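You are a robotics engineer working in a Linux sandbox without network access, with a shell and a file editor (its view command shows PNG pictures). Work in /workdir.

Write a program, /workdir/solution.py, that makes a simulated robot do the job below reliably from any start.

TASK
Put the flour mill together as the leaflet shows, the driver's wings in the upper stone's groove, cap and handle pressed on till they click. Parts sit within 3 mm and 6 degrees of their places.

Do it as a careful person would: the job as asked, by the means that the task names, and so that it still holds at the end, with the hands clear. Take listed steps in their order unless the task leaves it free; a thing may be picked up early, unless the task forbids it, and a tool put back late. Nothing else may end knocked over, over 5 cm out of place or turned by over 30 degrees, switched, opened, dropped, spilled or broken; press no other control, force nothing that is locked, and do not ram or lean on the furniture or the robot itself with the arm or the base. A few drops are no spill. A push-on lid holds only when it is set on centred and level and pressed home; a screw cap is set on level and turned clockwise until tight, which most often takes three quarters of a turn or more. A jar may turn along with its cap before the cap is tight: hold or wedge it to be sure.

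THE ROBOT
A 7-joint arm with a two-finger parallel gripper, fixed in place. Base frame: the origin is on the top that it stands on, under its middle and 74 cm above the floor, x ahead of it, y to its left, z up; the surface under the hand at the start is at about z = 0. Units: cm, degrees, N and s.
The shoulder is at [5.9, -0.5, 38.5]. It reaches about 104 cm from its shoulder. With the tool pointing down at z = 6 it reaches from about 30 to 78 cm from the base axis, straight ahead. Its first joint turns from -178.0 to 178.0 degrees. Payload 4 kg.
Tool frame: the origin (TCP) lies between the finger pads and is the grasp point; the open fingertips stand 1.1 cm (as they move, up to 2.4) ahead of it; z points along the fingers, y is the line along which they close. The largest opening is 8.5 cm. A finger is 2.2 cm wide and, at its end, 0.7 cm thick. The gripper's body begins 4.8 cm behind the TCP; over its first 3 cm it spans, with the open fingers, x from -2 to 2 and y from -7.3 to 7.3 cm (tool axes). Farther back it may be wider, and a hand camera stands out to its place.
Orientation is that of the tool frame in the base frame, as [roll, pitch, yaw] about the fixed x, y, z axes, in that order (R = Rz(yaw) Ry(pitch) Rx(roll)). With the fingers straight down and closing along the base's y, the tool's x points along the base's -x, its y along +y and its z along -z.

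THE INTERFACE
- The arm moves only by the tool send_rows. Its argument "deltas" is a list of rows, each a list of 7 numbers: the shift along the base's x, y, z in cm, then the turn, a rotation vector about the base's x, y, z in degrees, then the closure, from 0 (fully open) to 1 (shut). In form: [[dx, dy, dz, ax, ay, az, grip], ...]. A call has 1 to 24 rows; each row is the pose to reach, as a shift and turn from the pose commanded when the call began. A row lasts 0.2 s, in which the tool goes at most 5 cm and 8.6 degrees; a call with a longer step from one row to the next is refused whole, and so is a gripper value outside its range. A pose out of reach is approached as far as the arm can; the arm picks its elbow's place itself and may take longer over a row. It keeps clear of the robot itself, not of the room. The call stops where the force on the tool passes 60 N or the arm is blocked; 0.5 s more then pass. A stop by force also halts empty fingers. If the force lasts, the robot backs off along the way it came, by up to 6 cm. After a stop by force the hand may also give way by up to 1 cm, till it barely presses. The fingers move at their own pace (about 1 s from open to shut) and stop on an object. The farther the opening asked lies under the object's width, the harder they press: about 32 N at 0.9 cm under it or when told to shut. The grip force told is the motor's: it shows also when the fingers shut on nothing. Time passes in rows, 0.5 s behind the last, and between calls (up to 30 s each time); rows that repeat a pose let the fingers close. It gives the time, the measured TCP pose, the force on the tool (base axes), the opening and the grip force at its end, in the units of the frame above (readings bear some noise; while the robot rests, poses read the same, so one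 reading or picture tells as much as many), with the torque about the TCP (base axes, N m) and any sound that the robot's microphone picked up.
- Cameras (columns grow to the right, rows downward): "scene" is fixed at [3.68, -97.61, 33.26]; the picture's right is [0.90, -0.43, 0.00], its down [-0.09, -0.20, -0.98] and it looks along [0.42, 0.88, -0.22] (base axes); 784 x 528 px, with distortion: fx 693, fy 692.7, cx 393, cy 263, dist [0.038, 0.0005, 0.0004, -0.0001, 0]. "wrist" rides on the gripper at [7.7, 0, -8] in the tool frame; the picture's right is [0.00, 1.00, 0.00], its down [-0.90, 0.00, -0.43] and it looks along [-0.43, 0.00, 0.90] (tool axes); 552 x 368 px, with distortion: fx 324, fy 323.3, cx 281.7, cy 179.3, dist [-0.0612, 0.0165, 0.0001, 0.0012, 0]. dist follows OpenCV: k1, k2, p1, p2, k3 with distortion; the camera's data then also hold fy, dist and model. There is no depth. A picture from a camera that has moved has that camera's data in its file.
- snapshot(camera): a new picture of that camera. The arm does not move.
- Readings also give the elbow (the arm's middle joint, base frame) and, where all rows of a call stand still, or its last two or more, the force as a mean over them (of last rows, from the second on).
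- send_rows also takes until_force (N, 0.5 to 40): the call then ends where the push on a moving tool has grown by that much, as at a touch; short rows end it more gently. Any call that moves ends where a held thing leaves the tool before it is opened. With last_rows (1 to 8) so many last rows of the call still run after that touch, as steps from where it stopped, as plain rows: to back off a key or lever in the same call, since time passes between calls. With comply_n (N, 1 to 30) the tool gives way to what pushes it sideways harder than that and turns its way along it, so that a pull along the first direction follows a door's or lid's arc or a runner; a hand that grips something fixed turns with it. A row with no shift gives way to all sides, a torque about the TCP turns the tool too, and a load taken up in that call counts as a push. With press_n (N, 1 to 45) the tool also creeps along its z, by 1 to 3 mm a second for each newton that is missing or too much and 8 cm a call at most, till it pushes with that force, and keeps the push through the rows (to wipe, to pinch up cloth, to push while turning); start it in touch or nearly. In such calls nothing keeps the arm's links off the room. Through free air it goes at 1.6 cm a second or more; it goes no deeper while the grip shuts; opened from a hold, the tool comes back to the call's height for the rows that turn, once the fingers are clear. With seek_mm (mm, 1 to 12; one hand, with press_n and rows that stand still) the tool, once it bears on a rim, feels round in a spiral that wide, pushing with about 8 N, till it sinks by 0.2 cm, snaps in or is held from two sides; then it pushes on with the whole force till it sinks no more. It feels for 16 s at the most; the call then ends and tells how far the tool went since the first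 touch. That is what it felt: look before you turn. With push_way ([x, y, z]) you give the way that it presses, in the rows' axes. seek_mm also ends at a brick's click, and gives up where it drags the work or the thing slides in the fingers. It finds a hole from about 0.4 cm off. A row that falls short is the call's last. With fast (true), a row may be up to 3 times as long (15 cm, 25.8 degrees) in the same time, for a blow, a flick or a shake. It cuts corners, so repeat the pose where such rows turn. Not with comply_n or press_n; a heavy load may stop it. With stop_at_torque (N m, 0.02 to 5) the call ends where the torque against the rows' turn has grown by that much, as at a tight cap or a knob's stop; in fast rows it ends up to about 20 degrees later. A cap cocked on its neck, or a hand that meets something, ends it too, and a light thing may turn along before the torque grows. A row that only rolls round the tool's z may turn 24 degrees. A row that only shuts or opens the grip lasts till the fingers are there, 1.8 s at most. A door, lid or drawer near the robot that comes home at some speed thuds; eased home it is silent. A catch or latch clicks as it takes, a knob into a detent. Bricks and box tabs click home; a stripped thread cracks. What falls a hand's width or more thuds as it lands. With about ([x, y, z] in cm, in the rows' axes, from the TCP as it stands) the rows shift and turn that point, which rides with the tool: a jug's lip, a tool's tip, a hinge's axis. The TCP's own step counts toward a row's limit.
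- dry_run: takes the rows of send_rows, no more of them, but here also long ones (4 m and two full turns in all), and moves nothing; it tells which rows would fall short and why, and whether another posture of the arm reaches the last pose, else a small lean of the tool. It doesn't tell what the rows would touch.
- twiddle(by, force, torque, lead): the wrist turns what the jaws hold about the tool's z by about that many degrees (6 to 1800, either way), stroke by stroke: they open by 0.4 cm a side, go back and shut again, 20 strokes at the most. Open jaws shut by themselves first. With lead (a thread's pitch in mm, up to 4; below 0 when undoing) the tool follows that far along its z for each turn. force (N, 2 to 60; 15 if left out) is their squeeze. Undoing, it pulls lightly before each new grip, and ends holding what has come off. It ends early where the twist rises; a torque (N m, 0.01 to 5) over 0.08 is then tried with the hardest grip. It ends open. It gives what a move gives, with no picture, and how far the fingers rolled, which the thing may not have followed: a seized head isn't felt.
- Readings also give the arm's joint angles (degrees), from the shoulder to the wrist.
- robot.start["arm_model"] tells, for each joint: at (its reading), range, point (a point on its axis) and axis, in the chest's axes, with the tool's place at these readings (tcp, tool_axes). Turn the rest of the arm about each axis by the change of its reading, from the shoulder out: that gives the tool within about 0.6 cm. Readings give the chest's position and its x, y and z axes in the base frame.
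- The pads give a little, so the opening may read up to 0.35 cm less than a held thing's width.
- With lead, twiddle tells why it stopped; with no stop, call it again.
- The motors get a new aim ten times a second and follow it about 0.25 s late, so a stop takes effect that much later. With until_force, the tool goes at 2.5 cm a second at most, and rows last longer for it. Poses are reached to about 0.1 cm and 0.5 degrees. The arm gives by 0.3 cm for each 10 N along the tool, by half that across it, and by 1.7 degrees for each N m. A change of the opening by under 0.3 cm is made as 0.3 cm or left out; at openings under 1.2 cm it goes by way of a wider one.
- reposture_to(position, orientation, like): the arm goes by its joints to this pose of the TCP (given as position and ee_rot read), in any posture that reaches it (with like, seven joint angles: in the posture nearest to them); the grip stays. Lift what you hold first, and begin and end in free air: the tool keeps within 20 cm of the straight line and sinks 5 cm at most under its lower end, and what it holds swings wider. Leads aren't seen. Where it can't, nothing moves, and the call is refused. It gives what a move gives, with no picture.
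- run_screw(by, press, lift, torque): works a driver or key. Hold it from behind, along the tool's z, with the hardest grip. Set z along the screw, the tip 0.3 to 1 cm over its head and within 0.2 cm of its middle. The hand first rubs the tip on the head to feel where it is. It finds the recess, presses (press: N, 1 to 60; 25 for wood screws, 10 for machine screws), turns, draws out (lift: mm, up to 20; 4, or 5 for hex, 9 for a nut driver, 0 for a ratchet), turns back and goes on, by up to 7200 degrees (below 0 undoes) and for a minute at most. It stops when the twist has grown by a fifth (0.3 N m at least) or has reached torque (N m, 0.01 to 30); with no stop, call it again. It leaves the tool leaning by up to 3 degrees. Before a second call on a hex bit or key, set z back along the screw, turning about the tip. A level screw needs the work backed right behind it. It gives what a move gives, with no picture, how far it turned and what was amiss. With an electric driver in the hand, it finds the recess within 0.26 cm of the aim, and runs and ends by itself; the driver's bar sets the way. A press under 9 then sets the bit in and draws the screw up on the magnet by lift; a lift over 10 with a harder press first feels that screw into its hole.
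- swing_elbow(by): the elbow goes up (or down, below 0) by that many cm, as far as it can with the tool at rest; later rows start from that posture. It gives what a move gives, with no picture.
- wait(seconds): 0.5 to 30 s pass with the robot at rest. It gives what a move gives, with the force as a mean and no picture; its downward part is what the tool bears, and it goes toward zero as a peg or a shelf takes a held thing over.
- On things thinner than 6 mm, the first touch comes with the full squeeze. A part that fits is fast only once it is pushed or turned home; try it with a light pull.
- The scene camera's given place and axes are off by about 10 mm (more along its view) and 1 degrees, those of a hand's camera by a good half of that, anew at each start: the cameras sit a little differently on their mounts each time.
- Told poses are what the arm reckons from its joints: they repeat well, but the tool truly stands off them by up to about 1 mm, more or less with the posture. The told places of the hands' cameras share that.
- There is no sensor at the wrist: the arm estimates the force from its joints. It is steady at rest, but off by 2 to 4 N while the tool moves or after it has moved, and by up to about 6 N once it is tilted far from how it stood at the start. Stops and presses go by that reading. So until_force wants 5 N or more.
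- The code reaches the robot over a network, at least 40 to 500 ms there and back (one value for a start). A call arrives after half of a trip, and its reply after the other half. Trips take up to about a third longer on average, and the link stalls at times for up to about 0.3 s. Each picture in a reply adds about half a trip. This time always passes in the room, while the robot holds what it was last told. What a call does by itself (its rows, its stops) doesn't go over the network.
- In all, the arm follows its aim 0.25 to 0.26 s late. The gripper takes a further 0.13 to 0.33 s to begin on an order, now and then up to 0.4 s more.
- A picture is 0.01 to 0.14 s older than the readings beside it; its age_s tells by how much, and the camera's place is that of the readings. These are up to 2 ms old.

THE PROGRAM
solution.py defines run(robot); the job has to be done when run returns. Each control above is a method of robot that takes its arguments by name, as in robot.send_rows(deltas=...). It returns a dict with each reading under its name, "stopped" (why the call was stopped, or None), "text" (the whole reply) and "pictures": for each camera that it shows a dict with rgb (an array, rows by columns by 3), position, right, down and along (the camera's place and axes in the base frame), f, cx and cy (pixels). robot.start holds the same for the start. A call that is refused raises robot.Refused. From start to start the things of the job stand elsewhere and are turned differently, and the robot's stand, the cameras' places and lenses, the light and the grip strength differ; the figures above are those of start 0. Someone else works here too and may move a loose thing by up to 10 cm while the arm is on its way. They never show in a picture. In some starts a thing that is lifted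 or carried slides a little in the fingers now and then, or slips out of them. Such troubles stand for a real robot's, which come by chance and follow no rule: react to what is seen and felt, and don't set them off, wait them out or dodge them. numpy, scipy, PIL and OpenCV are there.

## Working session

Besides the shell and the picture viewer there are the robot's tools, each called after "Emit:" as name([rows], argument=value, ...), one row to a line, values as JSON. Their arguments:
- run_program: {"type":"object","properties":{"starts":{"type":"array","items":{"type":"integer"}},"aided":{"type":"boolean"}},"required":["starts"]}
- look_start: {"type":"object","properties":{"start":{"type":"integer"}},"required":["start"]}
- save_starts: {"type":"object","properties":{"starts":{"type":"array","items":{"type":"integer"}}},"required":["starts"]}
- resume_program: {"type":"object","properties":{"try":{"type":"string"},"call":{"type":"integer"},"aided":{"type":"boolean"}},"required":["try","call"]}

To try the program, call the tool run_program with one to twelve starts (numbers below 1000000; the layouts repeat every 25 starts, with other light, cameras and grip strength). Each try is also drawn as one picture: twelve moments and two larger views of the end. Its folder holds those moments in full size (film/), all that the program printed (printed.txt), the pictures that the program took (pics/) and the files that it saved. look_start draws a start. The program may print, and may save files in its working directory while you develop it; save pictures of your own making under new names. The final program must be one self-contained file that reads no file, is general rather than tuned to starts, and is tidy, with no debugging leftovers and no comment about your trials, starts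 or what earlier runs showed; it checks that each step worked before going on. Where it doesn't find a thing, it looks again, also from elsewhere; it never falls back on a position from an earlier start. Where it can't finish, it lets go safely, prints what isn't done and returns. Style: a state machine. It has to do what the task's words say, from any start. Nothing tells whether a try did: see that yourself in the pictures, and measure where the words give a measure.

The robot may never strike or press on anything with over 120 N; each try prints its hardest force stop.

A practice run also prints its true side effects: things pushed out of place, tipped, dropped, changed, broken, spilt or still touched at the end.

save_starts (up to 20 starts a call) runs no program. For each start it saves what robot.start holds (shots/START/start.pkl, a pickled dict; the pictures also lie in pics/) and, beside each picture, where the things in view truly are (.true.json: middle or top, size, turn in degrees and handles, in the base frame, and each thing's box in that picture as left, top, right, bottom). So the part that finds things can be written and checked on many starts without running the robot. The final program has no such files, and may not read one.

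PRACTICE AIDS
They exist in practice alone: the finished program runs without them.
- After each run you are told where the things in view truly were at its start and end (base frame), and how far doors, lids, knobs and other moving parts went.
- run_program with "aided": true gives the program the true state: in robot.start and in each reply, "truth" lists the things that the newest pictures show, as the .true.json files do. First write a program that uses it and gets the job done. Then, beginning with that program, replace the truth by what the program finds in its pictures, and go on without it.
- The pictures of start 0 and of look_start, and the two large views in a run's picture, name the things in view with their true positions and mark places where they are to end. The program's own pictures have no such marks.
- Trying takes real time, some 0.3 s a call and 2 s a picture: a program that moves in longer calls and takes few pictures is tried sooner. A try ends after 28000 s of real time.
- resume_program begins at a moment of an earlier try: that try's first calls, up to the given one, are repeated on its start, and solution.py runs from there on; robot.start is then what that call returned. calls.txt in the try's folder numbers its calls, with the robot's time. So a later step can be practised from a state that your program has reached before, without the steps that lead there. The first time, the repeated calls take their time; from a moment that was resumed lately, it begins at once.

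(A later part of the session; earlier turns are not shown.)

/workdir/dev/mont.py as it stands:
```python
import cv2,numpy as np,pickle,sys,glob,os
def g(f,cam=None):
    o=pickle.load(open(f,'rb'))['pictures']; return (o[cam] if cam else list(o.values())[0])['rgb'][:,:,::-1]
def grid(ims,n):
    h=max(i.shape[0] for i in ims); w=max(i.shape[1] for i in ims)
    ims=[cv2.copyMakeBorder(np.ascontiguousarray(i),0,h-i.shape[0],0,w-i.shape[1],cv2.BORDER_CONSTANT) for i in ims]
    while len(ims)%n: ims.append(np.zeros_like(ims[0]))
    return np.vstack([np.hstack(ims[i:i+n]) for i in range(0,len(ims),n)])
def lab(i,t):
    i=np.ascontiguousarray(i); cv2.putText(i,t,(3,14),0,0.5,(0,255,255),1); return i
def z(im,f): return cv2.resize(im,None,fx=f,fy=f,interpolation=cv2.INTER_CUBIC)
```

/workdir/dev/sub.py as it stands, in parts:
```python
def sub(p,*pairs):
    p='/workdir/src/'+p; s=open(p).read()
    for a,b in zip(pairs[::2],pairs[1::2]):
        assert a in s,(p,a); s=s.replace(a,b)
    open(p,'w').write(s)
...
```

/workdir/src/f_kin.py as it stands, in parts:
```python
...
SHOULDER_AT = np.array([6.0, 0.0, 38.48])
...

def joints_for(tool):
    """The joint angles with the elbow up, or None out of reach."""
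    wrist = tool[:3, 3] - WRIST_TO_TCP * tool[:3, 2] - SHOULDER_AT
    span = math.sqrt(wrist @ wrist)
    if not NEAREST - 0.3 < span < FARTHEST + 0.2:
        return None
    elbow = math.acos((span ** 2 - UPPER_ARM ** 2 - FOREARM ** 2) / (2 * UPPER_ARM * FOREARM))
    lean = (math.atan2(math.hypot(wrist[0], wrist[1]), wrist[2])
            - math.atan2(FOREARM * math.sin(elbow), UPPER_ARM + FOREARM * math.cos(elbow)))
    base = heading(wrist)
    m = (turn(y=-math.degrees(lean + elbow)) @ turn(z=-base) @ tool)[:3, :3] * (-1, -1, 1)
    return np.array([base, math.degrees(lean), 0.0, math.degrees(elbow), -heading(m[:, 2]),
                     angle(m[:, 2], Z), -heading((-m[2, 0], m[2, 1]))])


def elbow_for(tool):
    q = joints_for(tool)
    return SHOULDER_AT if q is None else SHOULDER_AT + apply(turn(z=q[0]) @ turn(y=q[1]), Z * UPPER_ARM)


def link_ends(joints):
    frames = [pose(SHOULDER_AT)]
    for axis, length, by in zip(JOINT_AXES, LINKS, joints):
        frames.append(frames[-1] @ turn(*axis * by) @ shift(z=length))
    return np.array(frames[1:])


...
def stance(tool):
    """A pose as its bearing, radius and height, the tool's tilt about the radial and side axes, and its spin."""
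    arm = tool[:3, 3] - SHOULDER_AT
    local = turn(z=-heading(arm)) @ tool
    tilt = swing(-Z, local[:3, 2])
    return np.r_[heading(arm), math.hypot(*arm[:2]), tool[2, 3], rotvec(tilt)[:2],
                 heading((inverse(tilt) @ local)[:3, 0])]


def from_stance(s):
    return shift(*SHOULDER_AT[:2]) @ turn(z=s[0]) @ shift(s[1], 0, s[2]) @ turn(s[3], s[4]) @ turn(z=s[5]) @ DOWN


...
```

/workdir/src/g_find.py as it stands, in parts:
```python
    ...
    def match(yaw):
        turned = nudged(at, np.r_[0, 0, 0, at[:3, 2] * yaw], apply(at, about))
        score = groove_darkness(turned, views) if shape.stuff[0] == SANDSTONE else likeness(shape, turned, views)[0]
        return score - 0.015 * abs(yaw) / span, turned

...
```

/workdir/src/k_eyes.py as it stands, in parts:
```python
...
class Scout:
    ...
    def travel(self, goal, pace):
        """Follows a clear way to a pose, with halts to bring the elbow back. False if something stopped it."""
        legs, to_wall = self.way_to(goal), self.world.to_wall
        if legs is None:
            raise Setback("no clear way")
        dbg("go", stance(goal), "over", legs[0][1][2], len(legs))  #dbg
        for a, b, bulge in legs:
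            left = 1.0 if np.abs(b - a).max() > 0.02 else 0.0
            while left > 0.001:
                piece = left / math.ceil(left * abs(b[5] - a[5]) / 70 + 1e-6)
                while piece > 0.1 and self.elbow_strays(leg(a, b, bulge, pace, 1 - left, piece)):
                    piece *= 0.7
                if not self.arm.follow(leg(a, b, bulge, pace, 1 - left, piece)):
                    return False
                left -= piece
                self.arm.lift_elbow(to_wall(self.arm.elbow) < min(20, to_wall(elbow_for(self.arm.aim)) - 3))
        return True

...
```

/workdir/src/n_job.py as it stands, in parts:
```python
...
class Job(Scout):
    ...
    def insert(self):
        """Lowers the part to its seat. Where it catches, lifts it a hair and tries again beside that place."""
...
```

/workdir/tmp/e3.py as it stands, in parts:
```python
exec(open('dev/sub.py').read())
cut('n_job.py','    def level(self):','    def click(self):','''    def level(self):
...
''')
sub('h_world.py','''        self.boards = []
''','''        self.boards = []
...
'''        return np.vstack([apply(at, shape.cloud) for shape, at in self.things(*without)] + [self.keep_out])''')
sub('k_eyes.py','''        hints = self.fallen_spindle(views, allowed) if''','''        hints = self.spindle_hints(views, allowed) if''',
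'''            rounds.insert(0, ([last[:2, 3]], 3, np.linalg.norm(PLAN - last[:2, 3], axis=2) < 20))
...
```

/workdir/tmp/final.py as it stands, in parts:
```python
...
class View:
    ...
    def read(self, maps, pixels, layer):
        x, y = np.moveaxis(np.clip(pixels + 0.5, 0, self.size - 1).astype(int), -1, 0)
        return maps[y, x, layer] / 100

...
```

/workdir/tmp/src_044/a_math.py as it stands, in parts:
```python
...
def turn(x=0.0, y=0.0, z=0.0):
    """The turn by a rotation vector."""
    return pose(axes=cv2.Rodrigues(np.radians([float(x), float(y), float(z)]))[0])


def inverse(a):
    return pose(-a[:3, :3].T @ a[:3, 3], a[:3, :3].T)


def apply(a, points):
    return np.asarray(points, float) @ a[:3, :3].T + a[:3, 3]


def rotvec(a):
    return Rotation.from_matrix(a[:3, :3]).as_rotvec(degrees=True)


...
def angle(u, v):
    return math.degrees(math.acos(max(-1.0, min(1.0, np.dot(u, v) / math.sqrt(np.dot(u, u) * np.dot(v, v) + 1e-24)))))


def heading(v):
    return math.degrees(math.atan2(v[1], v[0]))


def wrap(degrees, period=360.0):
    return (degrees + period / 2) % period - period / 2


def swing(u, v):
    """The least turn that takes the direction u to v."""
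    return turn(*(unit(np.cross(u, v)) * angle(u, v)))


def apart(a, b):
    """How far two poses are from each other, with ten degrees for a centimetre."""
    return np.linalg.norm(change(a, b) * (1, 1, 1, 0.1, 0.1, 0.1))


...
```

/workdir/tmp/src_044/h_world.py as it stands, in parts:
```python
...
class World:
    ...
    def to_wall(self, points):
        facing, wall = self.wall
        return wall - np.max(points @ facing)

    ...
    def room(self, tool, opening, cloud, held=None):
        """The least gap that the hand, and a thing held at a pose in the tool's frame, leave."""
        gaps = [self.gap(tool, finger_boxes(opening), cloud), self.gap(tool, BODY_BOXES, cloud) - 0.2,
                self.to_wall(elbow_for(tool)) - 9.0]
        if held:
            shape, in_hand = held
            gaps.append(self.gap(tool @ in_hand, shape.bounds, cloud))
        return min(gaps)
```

Emit:
run_program(starts=[0], aided=true)

```text
start 0: the program ran to its end; ended at 75 s after 33 calls; force stops 0; side effects: none; picture: runs/047_start0/film.png
truly, at the start (base frame, cm): flour mill housing middle [51.8, -12.3, 3.5], turned 39.0 degrees; bed stone middle [39.0, -34.7, 2.1], turned 135.0 degrees; runner stone middle [29.1, -43.5, 2.1], turned 49.0 degrees; wooden hoop middle [15.0, -24.5, 3.4], turned -156.0 degrees; flour drawer middle [31.4, -20.1, 2.9], turned 120.0 degrees; spindle middle [67.5, 19.4, 8.8], turned 45.0 degrees; winged driver middle [70.4, -5.1, 2.2], turned -32.0 degrees; short spring middle [83.7, 9.4, 2.6], turned 114.0 degrees; hopper middle [60.8, 7.8, 3.3], turned 45.0 degrees; bearing bar middle [77.5, -1.9, 1.5], turned -76.0 degrees; mill crank middle [77.8, 9.9, 2.5], turned 45.0 degrees; crank handle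 middle [87.8, 3.3, 2.1], turned -103.0 degrees; spindle cap middle [74.8, 14.7, 2.0], turned 37.0 degrees; flour mill leaflet middle [34.4, 11.0, 13.3], turned 45.0 degrees; hopper board middle [71.1, 7.4, 1.9], turned 45.0 degrees
truly, at the end (base frame, cm): flour mill housing middle [51.8, -12.3, 3.5], turned 39.0 degrees; bed stone middle [39.0, -34.7, 2.1], turned 135.0 degrees; runner stone middle [29.1, -43.5, 2.1], turned 49.0 degrees; wooden hoop middle [15.0, -24.5, 3.4], turned -156.0 degrees; flour drawer middle [31.4, -20.1, 2.9], turned 120.0 degrees; spindle middle [67.5, 19.4, 8.8], turned 45.0 degrees; winged driver middle [70.4, -5.1, 2.2], turned -32.0 degrees; short spring middle [83.7, 9.4, 2.6], turned 114.0 degrees; hopper middle [60.8, 7.8, 3.3], turned 45.0 degrees; bearing bar middle [77.5, -1.9, 1.5], turned -76.0 degrees; mill crank middle [77.8, 9.9, 2.5], turned 45.0 degrees; crank handle middle [87.8, 3.3, 2.1], turned -103.0 degrees; spindle cap middle [74.8, 14.7, 2.0], turned 37.0 degrees; flour mill leaflet middle [34.4, 11.0, 13.3], turned 45.0 degrees; hopper board middle [71.1, 7.4, 1.9], turned 45.0 degrees
moved [  6.  27. -19.  94.  10.  61.  51.] drift 4.9 sunk 0.42
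  swung 0.6 t 13.0 None [  6.  27. -19.  94.  10.  61.  51.] drift 4.9 sunk 0.42
  again t 0.9 None [  6.  27. -19.  94.  10.  61.  51.] drift 4.9 sunk 0.42
moved [ 26.  25.   9.  95.  -4.  60. -56.] drift 1.3 sunk 0.04
  swung 0.6 t 21.7 None [ 26.  25.   9.  95.  -4.  60. -56.] drift 1.3 sunk 0.04
  again t 0.9 None [ 26.  25.   9.  95.  -4.  60. -56.] drift 1.3 sunk 0.04
moved [  6.  27. -20.  94.  10.  61.  51.] drift 5.0 sunk 0.43
  swung 1.5 t 30.4 None [  6.  27. -20.  94.  10.  61.  51.] drift 5.0 sunk 0.43
  again t 0.9 None [  6.  27. -20.  94.  10.  61.  51.] drift 5.0 sunk 0.43
moved [ 26.  25.   9.  95.  -4.  60. -56.] drift 1.2 sunk -0.08
  swung 1.5 t 39.2 None [ 24.  25.   6.  95.  -3.  60. -57.] drift 0.7 sunk -0.05
  again t 1.0 None [ 22.  25.   4.  95.  -2.  60. -58.] drift 0.2 sunk -0.09
moved [  2.  28. -27.  94.  14.  61.  48.] drift 6.6 sunk 0.73
  swung 3.0 t 48.2 None [  7.  26. -19.  94.  10.  61.  51.] drift 4.9 sunk 0.43
  again t 0.9 None [  6.  26. -20.  94.  10.  61.  51.] drift 5.0 sunk 0.44
moved [ 26.  25.   9.  95.  -4.  60. -55.] drift 1.2 sunk 0.03
  swung 3.0 t 56.9 None [ 26.  25.   9.  95.  -4.  60. -55.] drift 1.2 sunk 0.03
  again t 0.9 None [ 26.  25.   9.  95.  -4.  60. -55.] drift 1.2 sunk 0.03
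moved [  6.  26. -20.  94.  10.  61.  51.] drift 5.1 sunk 0.42
  swung 8.0 t 65.6 None [  6.  26. -20.  94.  10.  61.  51.] drift 5.0 sunk 0.43
  again t 0.9 None [  6.  26. -20.  94.  10.  61.  51.] drift 5.1 sunk 0.43
moved [ 26.  25.   9.  95.  -4.  60. -56.] drift 1.2 sunk 0.02
  swung 8.0 t 74.2 None [ 26.  25.   9.  95.  -4.  60. -56.] drift 1.2 sunk 0.02
  again t 0.9 None [ 26.  25.   9.  95.  -4.  60. -56.] drift 1.2 sunk 0.02
```

```bash
cd /workdir; grep -n "def wrap" -A3 src/a_math.py; grep -n "def heading" -A3 src/a_math.py; cat > /tmp/e1.py <<'EOF'
exec(open('dev/sub.py').read())
sub('f_kin.py', '''def joints_for(tool):''', '''def spin_of(tool):
    """How far the tool is turned about its own axis from where its camera is on the far side."""
    return wrap(heading((tool[0, 0] - tool[1, 1], tool[1, 0] + tool[0, 1])) - heading(tool[:3, 3] - SHOULDER_AT))


def joints_for(tool):''',
'''    base = heading(wrist)
''', '''    base, spin = heading(wrist), spin_of(tool)
''', '''angle(m[:, 2], Z), -heading((-m[2, 0], m[2, 1]))])''', '''angle(m[:, 2], Z), spin + wrap(-heading((-m[2, 0], m[2, 1])) - spin)])''',
'''    local = turn(z=-heading(arm)) @ tool
    tilt = swing(-Z, local[:3, 2])
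    return np.r_[heading(arm), math.hypot(*arm[:2]), tool[2, 3], rotvec(tilt)[:2],
                 heading((inverse(tilt) @ local)[:3, 0])]
''', '''    tilt = swing(-Z, apply(turn(z=-heading(arm)), tool[:3, 2]))
    return np.r_[heading(arm), math.hypot(*arm[:2]), tool[2, 3], rotvec(tilt)[:2], spin_of(tool)]
''')
sub('h_world.py', 'self.to_wall(elbow_for(tool)) - 9.0', 'self.to_wall(elbow_for(tool)) - 14.0')
sub('k_eyes.py', 'while piece > 0.1 and', 'while piece > 0.07 and')
EOF
python /tmp/e1.py; dev/build.sh 99; python - <<'EOF'
exec(open('dev/off.py').read())
r=np.random.default_rng(0); e=0
for _ in range(500):
    s=np.r_[r.uniform(-80,80),r.uniform(30,70),r.uniform(5,40),r.uniform(-55,55,2),r.uniform(-179,179)]
    e=max(e,np.abs(stance(from_stance(s))-s).max())
    q=joints_for(from_stance(s))
    if q is not None: assert apart(link_ends(q)[-1]@turn(z=180),from_stance(s))<1e-3
print(e, joints_for(from_stance([33.33,31.62,14.5,-31.9,-10.37,-128.56])))
EOF
```

```text
81:def wrap(degrees, period=360.0):
82-    return (degrees + period / 2) % period - period / 2
83-
84-
77:def heading(v):
78-    return math.degrees(math.atan2(v[1], v[0]))
79-
80-
lint done
5.684341886080802e-14 [  65.03   38.57    0.    132.8    64.65   36.45 -222.37]
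```

```bash
cd /workdir; n=$(grep -n 'leant' runs/036_start1/log.txt | head -1 | cut -d: -f1); sed -n "$((n-32)),$((n+12))p" runs/036_start1/log.txt | cut -c1-260; grep -l leant runs/03[1-9]*/log.txt runs/04*/log.txt
```

```text
== plan crank
  [time] 02:39:12 cpu 268 sim 1295 send_rows 1007 wait 85 snapshot 67 swing_elbow 18
plan 4.7 [-1.04  2.59  0.79] 2.41 [  -1.33   79.92    3.89   18.9   -19.83 -134.3 ] 3.58 5.03 [-47.32  47.54   4.33 -49.91   1.65 149.07] 2.38 True
== pick crank
  [time] 02:39:42 cpu 292 sim 1295 send_rows 1007 wait 85 snapshot 67 swing_elbow 18
go [  -1.29   79.86    8.89   18.88  -19.85 -134.34] over 8.89 1
  [522]  14x[0.23,0.57,-1.67,25.42,18.53,-44.36,0.0] p=[85.55,-2.33,10.59] F=[-1.9,-1.7,-1.3] w=8.52 q=[-11,71,-4,46,-26,43,-56]  
  [523]  14x[0.22,0.57,-1.67,21.42,20.04,-45.78,0.0] p=[85.75,-1.76,8.85] F=[0.7,-1.9,-1.4] w=8.52 q=[-8,77,7,35,-35,55,-110]  
  [524]  3x[0.0,0.0,0.0,0.0,0.0,0.0,0.58] p=[85.75,-1.78,8.93] F=[0.5,-2.1,-1.1] w=3.56 q=[-8,77,7,35,-35,55,-110]  ['mean force: [0.48,-2.03,-1.15]']
  [525] wait seconds=0.5 p=[85.75,-1.78,8.93] F=[0.5,-2.1,-1.2] w=3.56 q=[-8,77,7,35,-35,55,-110]  ['mean force: [0.45,-2.07,-1.09]']
  [526] snap
before pick [0.53] [ 0.01  0.04  0.01  0.05 -0.01  0.07]
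  [527]  2x[0.06,0.01,-2.0,0.13,0.0,0.06,0.58] until_force=12 p=[85.82,-1.77,6.87] F=[-1.4,-2.0,-0.8] w=3.56 q=[-8,79,7,34,-35,54,-110]  
  [528]  11x[0.04,-0.04,-3.0,0.0,0.0,0.0,0.58] until_force=9 p=[85.87,-1.78,3.84] F=[-0.3,-0.5,-0.6] w=3.56 q=[-8,82,6,32,-35,53,-109]  
  [529]  3x[0.0,0.0,0.0,0.0,0.0,0.0,1.0] p=[85.87,-1.8,3.93] F=[-0.2,-0.8,-0.6] w=1.6 q=[-8,82,6,32,-35,53,-109]  ['mean force: [-0.31,-0.82,-0.7]']
gripped 1.6 1.58 [-0.   -0.04  0.03]
  [530]  6x[-0.04,0.04,3.5,0.0,0.0,0.0,1.0] p=[85.86,-1.81,7.41] F=[0.5,-0.5,-2.6] w=1.6 q=[-8,79,7,34,-35,55,-110]  
== carry crank
  [time] 02:40:10 cpu 292 sim 1342 send_rows 1034 wait 86 snapshot 68 swing_elbow 18
go [-47.29  47.54   7.64 -49.91   1.67 149.04] over 13.41 3
  [531]  4x[0.0,-0.0,6.0,-0.0,0.0,0.0,1.0] p=[85.82,-1.74,13.45] F=[0.3,-0.2,-2.0] w=1.6 q=[-8,73,8,34,-34,59,-112]  
  [532]  19x[-7.67,-11.58,0.0,-29.93,-4.53,42.51,1.0] p=[78.17,-13.39,13.39] F=[0.3,0.2,-1.4] w=1.6 q=[-10,63,8,55,-17,48,-66]  
  [533]  19x[-9.16,-9.2,0.0,-23.07,11.96,44.8,1.0] p=[69.01,-22.61,13.45] F=[0.7,-1.4,-2.0] w=1.6 q=[-12,57,8,67,4,45,-28]  
  [534]  19x[-10.08,-6.67,0.0,-11.6,25.78,43.63,1.0] p=[58.92,-29.22,13.4] F=[1.4,-1.5,-1.1] w=1.6 q=[-14,55,6,76,24,49,8]  
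  [535]  19x[-10.45,-4.1,0.0,3.05,35.34,39.08,1.0] p=[48.51,-33.36,13.39] F=[1.0,0.2,-1.0] w=1.6 q=[-18,56,2,83,40,59,47]  
  [536]  19x[-10.26,-1.62,0.0,19.01,39.69,31.42,1.0] p=[38.27,-34.97,13.45] F=[2.1,-0.4,-1.5] w=1.6 q=[-23,60,-3,87,49,72,90]  
  [537]  4x[0.0,0.0,-5.76,0.0,0.0,0.0,1.0] p=[38.24,-34.93,7.63] F=[1.0,0.7,-0.7] w=1.6 q=[-23,67,-4,85,51,69,86]  
== align crank
  [time] 02:40:46 cpu 293 sim 1368 send_rows 1069 wait 86 snapshot 68 swing_elbow 18
  [538] wait seconds=0.5 p=[38.23,-34.93,7.62] F=[0.9,0.7,-0.9] w=1.6 q=[-24,67,-4,85,51,69,86]  ['mean force: [0.9,0.73,-0.86]']
  [539] snap
held 0.34 [  0.08   0.01   0.08  10.68  -0.04 -10.37] at [ 35.35 -39.69   5.47] yaw -100.4 tilt 48.1 ERR [-0.65  0.31 -0.53] y-11.4 t-1 ***
  [540]  8x[-0.29,0.41,-2.3,-10.55,0.1,10.34,1.0] p=[38.22,-34.75,5.62] F=[1.8,0.1,-1.7] w=1.6 q=[-14,71,2,93,62,62,70]  ['the wrist leant on something,up to 11 N']
  [541] wait seconds=0.5 p=[38.21,-34.74,5.62] F=[1.9,0.1,-1.6] w=1.6 q=[-14,71,3,93,62,62,70]  ['mean force: [1.91,0.11,-1.66]','the wrist leant on something,up to 13 N']
  [542] snap
held 0.33 [ 0.01 -0.    0.01  3.15 -0.19 -2.38] at [ 36.1  -40.19   4.19] yaw -92.3 tilt 48.4 ERR [-0.9   0.11 -0.81] y-13.3 t-1 ***
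  [543]  2x[-0.31,0.33,-0.36,-3.05,0.43,2.31,1.0] p=[39.09,-35.64,6.86] F=[0.4,-1.2,-2.2] w=1.6 q=[-12,70,5,94,64,61,65] stopped in row 2: the arm was blocked (hand on something outside); the commanded pose is now the measured one ['the wrist leant on somethin
  [544] wait seconds=0.5 p=[39.09,-35.65,6.88] F=[0.4,-0.9,-2.4] w=1.6 q=[-12,70,5,95,64,61,65]  ['mean force: [0.36,-0.89,-2.42]','the wrist leant on something,up to 14 N','hardest press of base,trunk or arm so far: 53 N','stops so far: 1']
  [545] snap
held 0.23 [-0.   -0.01  0.    2.34 -0.29 -1.72] at [ 37.09 -41.22   5.59] yaw -92.7 tilt 51.3 ERR [-0.91 -0.02 -1.01] y-14.7 t0 ***
  [546]  10x[-1.28,1.3,-2.29,-1.37,3.36,2.72,1.0] until_force=7.0 p=[39.77,-36.02,7.44] F=[1.1,-1.1,-3.1] w=1.6 q=[-11,70,6,95,65,61,63] stopped in row 7: the arm was blocked (hand on something outside); the commanded pose is now the measured one ['the wrist l
== insert crank
  [time] 02:42:05 cpu 297 sim 1382 send_rows 1116 wait 102 snapshot 72 swing_elbow 18
  [547]  24x[-1.94,1.64,-3.34,0.38,4.71,1.93,1.0] until_force=7.0 p=[39.19,-35.36,8.48] F=[0.6,-0.5,-1.1] w=1.6 q=[-10,69,6,97,66,62,63] stopped in row 7: the arm was blocked (hand on something outside); the commanded pose is now the measured one ['the wrist l
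  descend False 4.6 [0. 0. 0. 0. 0. 0.] [ 0.6 -0.5 -1.1] 0
runs/033_start17/log.txt
runs/036_start1/log.txt
runs/036_start39/log.txt
runs/044_start28/log.txt
```

```bash
cd /workdir; awk -v a=700 -v b=745 '/^  \[[0-9]+\]/{match($0,/[0-9]+/); n=substr($0,RSTART,RLENGTH)+0} n>=a && n<=b' runs/044_start47/log.txt | cut -c1-190; cat dev/t59.py
```

```text
  [700]  3x[0.0,0.0,0.0,0.0,0.0,0.0,1.0] p=[56.05,17.32,3.25] F=[0.1,-0.2,1.2] w=2.57 q=[24,68,7,66,-4,64,-141]  ['mean force: [0.45,0.23,1.14]']
gripped 2.57 2.6 [ 0.09 -0.03  0.04]
  [701]  6x[0.38,-0.25,3.47,0.0,0.0,0.0,1.0] p=[56.37,17.08,6.66] F=[-1.9,0.7,-0.5] w=2.57 q=[23,65,6,65,-3,67,-141]  
== carry handle
  [time] 07:09:04 cpu 360 sim 1649 send_rows 1337 wait 109 snapshot 77 swing_elbow 45
go [ 12.1   43.09  27.31 -66.69 -21.26 107.69] over 12.7 3
  [702]  4x[0.0,0.0,6.0,0.0,-0.0,-0.0,1.0] p=[56.48,17.03,12.76] F=[0.1,0.4,0.1] w=2.52 q=[24,59,7,65,-3,73,-141]  
  [703]  10x[1.59,-0.28,1.83,0.25,-0.45,30.36,1.0] p=[57.92,16.75,14.49] F=[0.2,0.1,1.1] w=2.52 q=[26,56,4,68,8,69,-119]  
  [704]  10x[1.2,-0.45,1.83,-3.51,2.83,30.04,1.0] p=[59.23,16.36,16.41] F=[-1.0,0.0,0.6] w=2.52 q=[27,54,0,70,19,68,-98]  
  [705]  10x[0.47,-0.69,1.83,-7.14,6.09,28.93,1.0] p=[59.67,15.67,18.16] F=[0.0,-0.4,0.2] w=2.52 q=[29,53,-2,73,30,67,-78]  
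  [706]  10x[-0.49,-0.96,1.83,-10.54,9.23,27.07,1.0] p=[59.22,14.64,19.98] F=[0.4,-0.2,-0.4] w=2.52 q=[30,51,-6,79,42,68,-58]  
  [707]  10x[-1.53,-1.21,1.83,-13.66,12.17,24.49,1.0] p=[57.68,13.48,21.82] F=[0.7,-0.2,0.5] w=2.52 q=[33,49,-7,85,51,70,-39]  
  [708]  10x[-2.51,-1.39,1.83,-16.4,14.82,21.27,1.0] p=[55.11,12.08,23.67] F=[1.3,-0.6,0.7] w=2.52 q=[36,48,-9,93,59,74,-20]  
  [709]  10x[-3.28,-1.49,1.83,-18.72,17.1,17.49,1.0] p=[51.8,10.62,25.48] F=[1.8,0.2,1.3] w=2.52 q=[39,48,-10,100,65,80,-1]  
  [710]  10x[-3.71,-1.48,1.83,-20.58,18.95,13.24,1.0] p=[48.2,9.09,27.3] F=[1.5,-0.7,0.7] w=2.52 q=[42,50,-13,107,67,89,19]  
== align handle
  [time] 07:09:36 cpu 360 sim 1672 send_rows 1369 wait 109 snapshot 77 swing_elbow 45
  [711] wait seconds=0.5 p=[48.2,9.09,27.3] F=[1.5,-0.7,0.6] w=2.52 q=[42,50,-13,107,67,89,19]  ['mean force: [1.46,-0.71,0.66]']
  [712] snap
held 0.34 [ 0.   -0.02  0.08  0.28 -0.56 -0.03] at [49.27  7.29 25.22] yaw -60.5 tilt 0.9 ERR [-0.23  0.29 -0.08] y0.0 t-26
  [713]  5x[-0.08,0.05,-2.09,-0.29,0.71,0.14,1.0] p=[48.01,9.13,25.23] F=[0.8,0.0,1.7] w=2.52 q=[42,52,-13,107,68,87,17]  
  [714] wait seconds=0.5 p=[48.01,9.14,25.25] F=[0.9,0.0,1.6] w=2.52 q=[42,52,-13,107,68,87,17]  ['mean force: [0.92,0.0,1.7]']
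  [715] snap
held 0.39 [ 0.   -0.03 -0.   -0.03 -0.58 -0.04] at [49.14  7.33 23.2 ] yaw -60.1 tilt 0.8 ERR [-0.16  0.33 -0.  ] y0.0 t-26
guide [0.42] [ 0.09 -0.03  0.01  0.    0.   -0.15] at [52.13  4.38 18.16] yaw 134.6 tilt 0.4 ERR [ 0.13 -0.12  0.06] y-0.4 t0
  [716]  3x[0.1,0.02,-0.63,-0.01,0.71,-0.21,1.0] until_force=7.0 p=[48.14,9.17,24.63] F=[1.1,-0.4,1.6] w=2.52 q=[42,53,-13,107,68,87,18]  
== insert handle
  [time] 07:09:48 cpu 361 sim 1678 send_rows 1374 wait 111 snapshot 79 swing_elbow 45
  [717]  24x[-0.0,0.0,-3.26,-0.0,-0.0,0.0,1.0] until_force=7.0 p=[48.19,9.08,22.11] F=[1.0,-1.3,3.4] w=2.52 q=[42,56,-13,106,69,86,15] stopped in row 22: the force on the tool changed by as 
  descend False 0.26 [0. 0. 0. 0. 0. 0.] [ 1.  -1.3  3.4] 1
== release handle
  [time] 07:10:15 cpu 361 sim 1683 send_rows 1400 wait 111 snapshot 79 swing_elbow 45
  [718]  3x[0.0,0.0,0.0,-0.0,-0.0,-0.0,0.46] p=[48.22,9.18,22.09] F=[0.8,-0.3,1.4] w=4.61 q=[42,56,-13,106,69,86,15]  ['mean force: [0.85,-0.45,1.64]','heard: thud']
  [719]  7x[0.0,0.0,5.0,-0.0,-0.0,-0.0,0.46] p=[48.14,9.21,27.14] F=[-0.5,-0.5,0.7] w=4.61 q=[42,49,-13,107,67,88,21]  
  [720]  3x[0.0,0.0,0.0,-0.0,-0.0,-0.0,0.0] p=[48.15,9.21,27.09] F=[0.3,0.2,-0.2] w=8.52 q=[42,50,-13,107,67,88,21]  ['mean force: [0.36,0.04,-0.09]']
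== click handle
  [time] 07:10:24 cpu 361 sim 1689 send_rows 1409 wait 111 snapshot 79 swing_elbow 45
  [721]  3x[0.0,0.0,0.0,-0.0,-0.0,-0.0,1.0] p=[48.16,9.18,27.07] F=[0.4,0.2,-0.1] w=0.0 q=[42,50,-13,107,67,88,21]  ['mean force: [0.35,0.18,-0.18]']
go [  9.66  43.81  26.07   0.     0.   109.97] over 26.07 1
  [722]  17x[0.94,-1.71,-1.04,61.0,33.63,-0.74,1.0] p=[49.17,7.47,26.04] F=[0.2,-0.3,0.6] w=0.0 q=[-17,33,-40,100,24,56,88]  
  [723] swing_elbow by=2.63 p=[49.15,7.5,26.06] F=[0.8,0.1,1.2] w=0.0 q=[-10,30,-28,100,17,54,95]  
  [724]  14x[0.0,-0.0,-2.66,-0.0,-0.0,0.0,1.0] until_force=7.0 p=[49.09,7.52,23.38] F=[0.2,-0.2,2.3] w=0.0 q=[-9,32,-27,102,18,50,93]  
  touch -1.03 [ 0.2 -0.2  2.3] 1
  [725]  6x[0.0,0.0,0.0,0.0,0.0,0.0,1.0] press_n=9 p=[49.16,7.49,22.18] F=[-0.3,-0.2,1.4] w=0.0 q=[-8,33,-27,103,19,48,93]  ['mean force: [0.21,-0.32,1.54]']
  press 9 -2.23 [-0.3 -0.2  1.4] 1
  [726]  6x[0.0,0.0,0.0,0.0,0.0,0.0,1.0] press_n=13 p=[49.07,7.51,21.73] F=[-2.1,0.0,12.4] w=0.0 q=[-8,34,-26,104,19,47,92]  ['mean force: [-1.48,-0.07,9.77]']
  press 13 -2.68 [-2.1  0.  12.4] 1
  [727]  6x[0.0,0.0,0.0,0.0,0.0,0.0,1.0] press_n=17 p=[49.07,7.61,21.63] F=[-4.0,1.3,16.6] w=0.0 q=[-8,34,-26,104,19,47,92]  ['mean force: [-3.84,0.96,16.0]']
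  press 17 -2.78 [-4.   1.3 16.6] 1
  [728]  6x[0.0,0.0,0.0,0.0,0.0,0.0,1.0] press_n=21 p=[49.08,7.67,21.58] F=[-4.8,2.2,20.6] w=0.0 q=[-8,34,-26,104,19,47,92]  ['mean force: [-4.97,1.75,20.23]']
  press 21 -2.83 [-4.8  2.2 20.6] 1
  [729]  6x[0.0,0.0,0.0,0.0,0.0,0.0,1.0] press_n=26 p=[49.08,7.77,21.42] F=[-6.4,3.2,26.5] w=0.0 q=[-8,34,-26,104,19,46,92]  ['mean force: [-6.23,2.56,24.76]']
  press 26 -2.99 [-6.4  3.2 26.5] 1
  [730]  6x[0.0,0.0,0.0,0.0,0.0,0.0,1.0] press_n=31 p=[49.14,7.85,21.35] F=[-7.5,4.2,32.4] w=0.0 q=[-8,34,-26,104,20,46,92]  ['mean force: [-7.42,3.5,30.52]']
  press 31 -3.06 [-7.5  4.2 32.4] 1
  [731]  6x[0.0,0.0,0.0,0.0,0.0,0.0,1.0] press_n=38 p=[49.15,7.94,21.27] F=[-8.7,4.4,37.6] w=0.0 q=[-8,34,-26,104,20,46,92]  ['mean force: [-8.83,4.1,37.04]']
  press 38 -3.14 [-8.7  4.4 37.6] 1
  [732]  6x[0.0,0.0,0.0,0.0,0.0,0.0,1.0] press_n=45 p=[49.18,8.08,21.2] F=[-11.0,6.7,44.7] w=0.0 q=[-8,34,-26,104,20,46,92]  ['mean force: [-10.35,5.46,43.5]']
  press 45 -3.21 [-11.    6.7  44.7] 1
  [733]  7x[0.0,0.0,5.0,0.0,0.0,0.0,1.0] p=[49.07,7.48,24.07] F=[1.3,0.8,-0.4] w=0.0 q=[-9,31,-28,102,18,51,94]  
  [734]  3x[0.0,0.0,0.0,0.0,0.0,0.0,0.0] p=[49.08,7.48,24.03] F=[1.3,0.8,-0.3] w=8.48 q=[-9,31,-28,102,18,51,94]  ['mean force: [1.27,0.87,-0.31]']
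== check handle
  [time] 07:12:19 cpu 361 sim 1719 send_rows 1523 wait 111 snapshot 79 swing_elbow 46
!! untangle [-9.2, 31.4, -27.6, 101.8, 18.0, 51.1, 93.5]
  [735]  5x[0.0,0.0,12.93,0.0,0.0,0.0,0.0] until_force=20 p=[49.06,7.45,37.03] F=[0.9,1.0,-0.5] w=8.48 q=[-12,22,-31,89,12,72,99]  
go [  9.85  50.    37.     0.   -33.   110.05] over 37.0 1
  [736]  8x[6.19,1.08,0.0,5.6,-32.43,-0.01,0.0] p=[55.25,8.59,37.01] F=[-0.8,-1.6,1.1] w=8.48 q=[-16,12,-30,112,16,26,95]  
  [737] reposture_to position=[55.26,8.56,37.0] orientation=[148.61,10.76,116.87] like=[9.85,9.21,0.0,113.65,-0.0,24.14,110.05] p=[55.24,8.54,37.03] F=[0.0,-0.5,0.3] w=8.48 q=[7,9,-3,114,2,2
go [  8.37  42.45  30.86  -0.74 -14.98 117.16] over 30.86 1
  [738]  7x[-7.25,-2.36,-6.17,-6.25,17.24,4.9,0.0] p=[48.02,6.19,30.81] F=[0.6,-0.1,1.2] w=8.48 q=[5,13,-4,114,3,38,114]  
  [739] wait seconds=0.5 p=[48.0,6.2,30.79] F=[0.6,-0.2,1.6] w=8.48 q=[5,13,-4,114,3,38,114]  ['mean force: [0.55,-0.18,1.59]']
  [740] snap
go [ 7.52 50.71 30.71  0.52 14.99 58.01] over 30.71 1
  [741]  21x[8.24,0.46,-0.12,-2.67,27.1,-60.65,0.0] p=[56.19,6.65,30.65] F=[-0.6,-0.1,1.2] w=8.48 q=[13,43,11,64,-7,89,63]  
  [742] wait seconds=0.5 p=[56.2,6.65,30.68] F=[-0.9,-0.2,0.8] w=8.48 q=[13,42,11,64,-7,89,63]  ['mean force: [-0.88,-0.25,0.82]']
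  [743] snap
go [  0.26  48.22  30.71  14.94   1.38 -24.73] over 30.71 1
  [744]  13x[-0.92,-3.27,0.01,-1.03,-3.66,-44.95,0.0] p=[55.33,3.35,30.7] F=[-0.6,1.0,0.4] w=8.48 q=[11,37,21,76,-19,80,33]  
  [745]  13x[-1.12,-3.13,0.01,3.45,1.83,-44.94,0.0] p=[54.19,0.23,30.76] F=[-0.1,0.4,0.5] w=8.48 q=[9,32,29,87,-30,73,4]  
# replay of the in-hand fits of one part, for variants of its shape
exec(open('dev/off.py').read())
name=sys.argv[1]
def variants():
    base=PARTS[name].shape; out={'now':base}
    if name=='crank':
        b=base.made_of(STEEL); b.stuff=base.stuff.copy(); b.stuff[(np.abs(b.normals[:,2])<0.3)&(b.areas>1e-6)]=MIRROR; out['sides']=b
        c=base.made_of(MIRROR); c.stuff[0]=STEEL; out['edges']=c
    return out
VAR=variants(); tot={k:[] for k in VAR}
for d in sorted(glob.glob('runs/03[167]_*')+glob.glob('runs/04[4-9]_*')):
    run=d[5:]; cks=sorted(glob.glob(d+'/ck*'))
    for k,f in enumerate(cks[:-1]):
        st,D,w,a,T=pickle.load(open(f,'rb'))
        if st!='align' or D['step'][2][0]!=name: continue
        n0,n1=int(f[-8:-4]),int(cks[k+1][-8:-4]); ns=[n for n in snaps(run,n0,5) if n<=n1]
        if not ns: continue
        grip=Grip(*D['grip'][2]); vs=[V(run,n) for n in ns]; line=f'{run:12s} {n0} {grip.centre.round(1)}'
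        S=scout(run,ns[0]); S.held=name
        for key,shape in VAR.items():
            part=copy.copy(PARTS[name]); part.shape=shape; ih=D['in_hand']; res=[]
            for i,v in enumerate(vs[:3]):
                views=[e.taken_from(v.tool) for e in vs[max(i-1,0):i]]+S.screened([v],name)
                at=find_held(part,v.tool@ih,grip,views); ih=inverse(v.tool)@at; t=v.truth.get(TN[name])
                if t: res.append((np.linalg.norm(apply(at,shape.middle)-t['centre']),abs(wrap(heading(at[:3,0])-t['yaw'],part.period or 1)),abs(angle(at[:3,2],Z)-t['tilt']),likeness(shape,at,views)[0]))
            if res:
                r=np.array(res); tot[key].append(r.max(0)); line+=f' | {key} {r[:,0].max():.2f} y{r[:,1].max():.1f} t{r[:,2].max():.1f} L{r[:,3].mean():.2f}'
        print(line,flush=True)
for k,v in tot.items(): print(k,np.mean(v,0).round(2),np.median(v,0).round(2))
```

```bash
cd /workdir; cat > /tmp/h.py <<'EOF'
import glob,re,collections,numpy as np
R=collections.defaultdict(list)
for f in sorted(glob.glob('runs/03[1679]_*/log.txt')+glob.glob('runs/04[4-6]_*/log.txt')):
    part=None
    for l in open(f):
        m=re.match(r'== (\w+) (.*)',l)
        if m: st,part=m[1],m[2]
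        m=re.match(r'  \[(\d+)\]',l)
        if m: n=m[1]
        m=re.match(r'held ([\d.]+) \[(.*?)\].* ERR \[(.*?)\] y(\S+) t(\S+)',l)
        if m:
            e=np.linalg.norm(np.array(m[3].split(),float)); ch=np.array(m[2].split(),float)
            R[part].append((float(m[1]),e,abs(float(m[4])),abs(float(m[5])),np.linalg.norm(ch[3:5]),f[5:-8],n,st))
for p,r in R.items():
    a=np.array([x[:5] for x in r]); print(p,len(r),'L p5/p50',np.percentile(a[:,0],[5,50]).round(2),'swing seen max %.0f'%a[:,4].max())
    for x in r:
        if x[3]>=4 or x[1]>0.4 or x[2]>5: print('    ',np.round(x[:5],2),x[5:])
EOF
python /tmp/h.py | cut -c1-150
```

```text
bed stone 72 L p5/p50 [0.44 0.53] swing seen max 2
runner stone 101 L p5/p50 [0.21 0.39] swing seen max 9
     [0.21 0.64 2.7  5.   0.81] ('031_start12', '151', 'align')
     [0.26 0.65 2.4  5.   0.33] ('031_start12', '154', 'align')
     [0.09 0.55 2.   6.   0.1 ] ('031_start6', '149', 'align')
     [0.23 0.25 4.   5.   1.21] ('031_start6', '152', 'align')
     [0.37 0.18 4.2  7.   0.12] ('031_start6', '155', 'align')
     [0.28 0.17 2.2  4.   0.36] ('031_start7', '229', 'align')
     [0.35 0.21 1.8  5.   0.14] ('031_start7', '232', 'align')
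     [0.3  0.25 2.5  4.   0.38] ('031_start7', '236', 'insert')
     [0.25 0.8  4.1  9.   0.16] ('031_start8', '149', 'align')
     [0.27 0.81 5.2  9.   0.32] ('031_start8', '152', 'align')
     [0.33 0.18 5.1  6.   0.58] ('036_start24', '155', 'align')
     [0.47 0.23 3.6  6.   0.99] ('036_start24', '158', 'align')
     [0.17 0.78 6.5  6.   0.48] ('036_start32', '161', 'align')
     [0.21 0.81 6.4  7.   0.45] ('036_start32', '164', 'align')
     [0.27 0.41 3.9  1.   0.53] ('036_start32', '168', 'insert')
     [0.23 0.87 1.3  9.   0.57] ('036_start39', '155', 'align')
     [ 0.32  0.88  3.7  10.    0.45] ('036_start39', '158', 'align')
     [0.31 0.92 3.1  9.   0.38] ('036_start39', '161', 'align')
     [0.19 0.96 4.3  6.   7.26] ('036_start39', '165', 'insert')
     [0.21 0.99 4.1  8.   0.25] ('036_start39', '169', 'align')
     [0.26 0.9  3.8  8.   0.33] ('036_start39', '172', 'align')
     [0.21 0.99 4.6  6.   7.31] ('036_start39', '176', 'insert')
     [0.2  0.99 3.9  9.   0.17] ('036_start39', '180', 'align')
     [0.25 0.92 3.6  9.   0.26] ('036_start39', '183', 'align')
     [ 0.26  0.74  6.2  10.    0.4 ] ('036_start58', '157', 'align')
     [0.29 0.73 6.1  8.   0.81] ('036_start58', '160', 'align')
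     [0.33 0.43 1.9  0.   9.25] ('044_start31', '149', 'align')
spindle 95 L p5/p50 [0.28 0.35] swing seen max 0
     [0.3  0.18 5.6  0.   0.17] ('031_start0', '198', 'align')
     [0.38 0.07 9.1  0.   0.12] ('031_start0', '201', 'align')
     [0.38 0.16 8.8  1.   0.07] ('031_start0', '204', 'align')
     [0.28 0.11 6.4  0.   0.13] ('031_start2', '195', 'align')
     [0.35 0.19 9.8  0.   0.06] ('031_start2', '198', 'align')
     [ 0.32  0.17 10.7   0.    0.06] ('031_start2', '201', 'align')
     [0.4  0.08 5.8  0.   0.34] ('031_start3', '203', 'align')
     [0.4  0.1  5.6  0.   0.12] ('031_start5', '196', 'align')
     [0.46 0.14 6.3  0.   0.2 ] ('031_start5', '199', 'align')
     [0.31 0.1  5.5  0.   0.21] ('031_start7', '308', 'align')
     [0.39 0.06 6.3  0.   0.14] ('031_start7', '311', 'align')
     [0.39 0.09 6.9  0.   0.1 ] ('036_start1', '205', 'align')
     [ 0.39  0.2  10.1   0.    0.09] ('036_start1', '208', 'align')
     [0.34 0.08 5.3  0.   0.2 ] ('036_start13', '206', 'align')
     [0.34 0.17 5.9  0.   0.09] ('036_start13', '209', 'align')
     [0.29 0.14 6.1  0.   0.19] ('036_start16', '205', 'align')
     [0.35 0.13 6.2  1.   0.09] ('036_start16', '208', 'align')
     [0.35 2.37 6.9  0.   0.09] ('036_start19', '225', 'align')
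     [0.35 2.37 6.5  0.   0.04] ('036_start19', '228', 'align')
     [0.24 2.38 9.8  0.   0.07] ('036_start19', '234', 'insert')
     [0.25 2.44 4.8  0.   0.02] ('036_start19', '239', 'align')
     [0.31 2.41 3.   0.   0.08] ('036_start19', '242', 'align')
     [0.25 2.43 2.9  0.   0.09] ('036_start19', '246', 'insert')
     [0.37 1.4  0.7  0.   0.14] ('036_start24', '233', 'align')
     [0.39 1.37 1.   0.   0.17] ('036_start24', '236', 'align')
     [0.29 1.37 0.5  1.   0.2 ] ('036_start24', '242', 'insert')
     [0.31 1.32 0.2  1.   0.07] ('036_start24', '246', 'align')
     [0.37 1.37 0.1  1.   0.03] ('036_start24', '249', 'align')
     [0.29 1.37 0.1  1.   0.19] ('036_start24', '255', 'insert')
     [0.36 1.33 2.6  1.   0.14] ('036_start24', '261', 'align')
     [0.43 1.32 1.2  1.   0.08] ('036_start24', '264', 'align')
     [0.35 1.32 2.1  1.   0.1 ] ('036_start24', '268', 'insert')
     [0.32 0.09 5.5  0.   0.17] ('036_start24', '346', 'align')
     [0.37 0.05 6.8  0.   0.07] ('036_start24', '349', 'align')
     [0.31 0.15 6.2  0.   0.02] ('036_start32', '236', 'align')
     [ 0.37  0.16 10.    0.    0.05] ('036_start32', '239', 'align')
     [ 0.36  0.15 11.7   0.    0.12] ('036_start32', '242', 'align')
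     [0.33 0.13 6.2  0.   0.14] ('036_start48', '206', 'align')
     [0.4  0.14 7.3  0.   0.26] ('036_start48', '209', 'align')
     [0.36 0.27 5.3  0.   0.12] ('036_start50', '201', 'align')
     [0.47 0.24 7.7  0.   0.17] ('036_start50', '204', 'align')
     [0.28 0.16 6.3  0.   0.31] ('044_start29', '231', 'align')
     [0.32 0.17 6.5  0.   0.21] ('044_start29', '234', 'align')
     [0.3  0.14 5.1  1.   0.22] ('044_start31', '236', 'align')
     [0.35 0.19 5.9  0.   0.23] ('044_start31', '239', 'align')
     [0.33 0.16 5.4  0.   0.14] ('044_start34', '198', 'align')
     [0.39 0.12 6.3  0.   0.15] ('044_start34', '201', 'align')
     [0.31 0.05 5.2  0.   0.16] ('044_start36', '219', 'align')
     [0.36 0.14 5.9  0.   0.2 ] ('044_start36', '222', 'align')
     [0.34 0.18 5.2  0.   0.17] ('044_start46', '195', 'align')
     [ 0.42  0.08 10.8   0.    0.14] ('044_start47', '202', 'align')
     [ 0.41  0.12 10.4   0.    0.03] ('044_start47', '205', 'align')
     [0.4  0.14 9.5  0.   0.18] ('044_start57', '214', 'align')
     [0.39 0.05 9.5  0.   0.09] ('044_start57', '217', 'align')
     [0.32 0.07 5.3  0.   0.11] ('044_start69', '195', 'align')
     [0.34 0.08 5.4  0.   0.09] ('044_start69', '198', 'align')
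driver 73 L p5/p50 [0.46 0.55] swing seen max 1
spring 74 L p5/p50 [0.34 0.42] swing seen max 19
     [0.42 0.45 0.   1.   0.7 ] ('031_start12', '334', 'align')
     [ 0.51  0.54  0.   16.   18.69] ('044_start36', '401', 'align')
     [ 0.54  0.56  0.   21.    0.98] ('044_start36', '404', 'align')
     [0.36 0.4  0.   5.   0.34] ('044_start47', '317', 'align')
hoop 73 L p5/p50 [0.24 0.4 ] swing seen max 4
     [0.2  0.35 0.   5.   0.21] ('031_start12', '388', 'insert')
     [0.19 0.51 0.   6.   0.46] ('031_start6', '395', 'align')
     [0.27 0.5  0.   6.   0.51] ('031_start6', '398', 'align')
     [0.23 0.45 0.   5.   0.41] ('031_start6', '404', 'insert')
     [0.31 0.41 0.   0.   1.18] ('036_start1', '347', 'align')
     [0.24 0.69 0.   5.   0.21] ('036_start18', '343', 'align')
     [0.3  0.65 0.   5.   0.15] ('036_start18', '346', 'align')
     [0.28 0.52 0.   1.   1.5 ] ('036_start32', '379', 'align')
     [0.39 0.42 0.   1.   1.14] ('036_start32', '382', 'align')
hopper 68 L p5/p50 [0.43 0.52] swing seen max 5
bar 84 L p5/p50 [0.35 0.53] swing seen max 3
crank 108 L p5/p50 [0.41 0.53] swing seen max 11
     [0.51 0.26 0.2  4.   3.76] ('031_start5', '545', 'align')
     [0.52 0.22 0.1  4.   0.12] ('031_start5', '548', 'align')
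     [0.39 0.37 1.4  6.   7.42] ('031_start9', '585', 'align')
     [0.51 0.43 1.6  5.   0.31] ('031_start9', '588', 'align')
     [ 0.34  0.89 11.4   1.   10.68] ('036_start1', '539', 'align')
     [ 0.33  1.22 13.3   1.    3.16] ('036_start1', '542', 'align')
     [ 0.23  1.36 14.7   0.    2.36] ('036_start1', '545', 'align')
     [ 0.16  4.02 17.2   0.    3.26] ('036_start1', '549', 'insert')
     [0.54 0.13 0.8  4.   3.58] ('036_start48', '565', 'align')
     [0.54 0.09 0.3  4.   0.14] ('036_start48', '568', 'align')
     [0.49 0.24 1.9  5.   4.52] ('044_start28', '540', 'align')
     [0.47 0.23 1.5  4.   1.16] ('044_start28', '543', 'align')
     [ 0.53  0.26  1.6   9.   10.27] ('044_start31', '593', 'align')
     [0.51 0.22 1.7  9.   1.3 ] ('044_start31', '596', 'align')
     [ 0.47  0.46  1.7   7.   10.46] ('044_start47', '546', 'align')
     [0.56 0.49 1.7  6.   1.16] ('044_start47', '549', 'align')
cap 77 L p5/p50 [0.4  0.54] swing seen max 1
     [0.49 0.41 0.   1.   0.15] ('044_start69', '576', 'align')
handle 104 L p5/p50 [0.33 0.44] swing seen max 12
     [0.44 0.18 0.   4.   0.63] ('036_start1', '749', 'align')
     [ 0.63  0.34  0.   13.   11.97] ('036_start13', '632', 'align')
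     [ 0.7   0.28  0.   13.    0.07] ('036_start13', '635', 'align')
     [ 0.34  0.38  0.   26.    0.63] ('044_start47', '712', 'align')
     [ 0.39  0.37  0.   26.    0.58] ('044_start47', '715', 'align')
drawer 81 L p5/p50 [0.44 0.51] swing seen max 5
```

```bash
cd /workdir; grep -A3 -E '^  \[(632|635)\] snap' runs/036_start13/log.txt | cut -c1-200; grep -A2 -E '^  \[(401|404)\] snap' runs/044_start36/log.txt | cut -c1-200; cat dev/ov.py | head -30; ls runs/036_start13 | grep -E '063[0-9]'; ls runs/044_start36 | grep -E '040[0-9]'
```

```text
  [632] snap
held 0.63 [ -0.01   0.06  -0.07 -11.97   0.04   0.02] at [61.   14.96  5.08] yaw 89.1 tilt 73.2 ERR [-0.1  -0.04 -0.32] y0.0 t-13
  [633]  6x[0.01,-0.45,-1.99,11.89,-0.12,0.12,1.0] p=[61.08,13.01,5.58] F=[2.0,0.9,-0.9] w=2.56 q=[-12,64,-30,83,16,37,75]  
  [634] wait seconds=0.5 p=[61.08,13.0,5.57] F=[1.9,0.9,-0.9] w=2.56 q=[-12,64,-30,83,16,37,75]  ['mean force: [1.95,0.91,-0.89]']
  [635] snap
held 0.7 [-0.01  0.02  0.   -0.07 -0.01 -0.04] at [61.03 15.03  3.53] yaw 92.1 tilt 85.1 ERR [-0.07  0.03 -0.27] y0.0 t-13
  [636]  3x[-0.01,-0.03,-0.62,0.0,0.1,0.06,1.0] until_force=7.0 p=[61.06,12.92,4.87] F=[3.5,1.2,1.0] w=2.56 q=[-12,64,-30,83,16,36,75]  
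== insert handle
  [401] snap
held 0.51 [  0.03   0.02   0.06  13.25 -13.18   0.12] at [ 42.11 -31.88   5.02] yaw 44.7 tilt 108.7 ERR [ 0.11  0.22 -0.48] y0.0 t16
  [402]  10x[0.42,0.41,-2.12,-13.15,13.27,-0.17,1.0] p=[43.18,-30.82,5.31] F=[2.1,-0.8,1.5] w=2.09 q=[-14,58,24,96,-3,34,-104]  
--
  [404] snap
held 0.54 [ 0.02 -0.01 -0.    0.68 -0.7   0.06] at [ 42.   -31.98   3.34] yaw 24.9 tilt 90.9 ERR [ 0.    0.02 -0.56] y0.0 t-21
  [405]  3x[0.02,0.01,-0.63,-0.54,0.77,-0.02,1.0] until_force=7.0 p=[43.2,-30.8,4.67] F=[-0.2,1.4,2.3] w=2.09 q=[-13,59,24,95,-3,35,-105]  
import sys,cv2,glob
from mont import grid
run=sys.argv[1]; n=int(sys.argv[3]) if len(sys.argv)>3 else 4
fs=[f for k in sys.argv[2].split(',') for f in sorted(glob.glob(f'/workdir/runs/{run}/o{int(k):04d}_*.jpg'))]
cv2.imwrite('/workdir/tmp/m.png',grid([cv2.imread(f) for f in fs],n))
ck0630.pkl
ck0636.pkl
ck0637.pkl
o0632_held_0.jpg
o0635_held_0.jpg
s0632.pkl
s0635.pkl
ck0405.pkl
ck0406.pkl
ck0409.pkl
o0401_held_0.jpg
o0404_held_0.jpg
s0401.pkl
s0404.pkl
```

```bash
cd /workdir; python - <<'EOF'
import sys; sys.path.insert(0,'dev')
import cv2
from mont import grid
fs=['runs/036_start13/o0632_held_0.jpg','runs/036_start13/o0635_held_0.jpg','runs/044_start36/o0401_held_0.jpg','runs/044_start36/o0404_held_0.jpg','runs/044_start47/o0712_held_0.jpg','runs/044_start47/o0715_held_0.jpg']
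cv2.imwrite('tmp/m.png',grid([cv2.imread(f) for f in fs],3))
EOF
```

```text
(no output)
```

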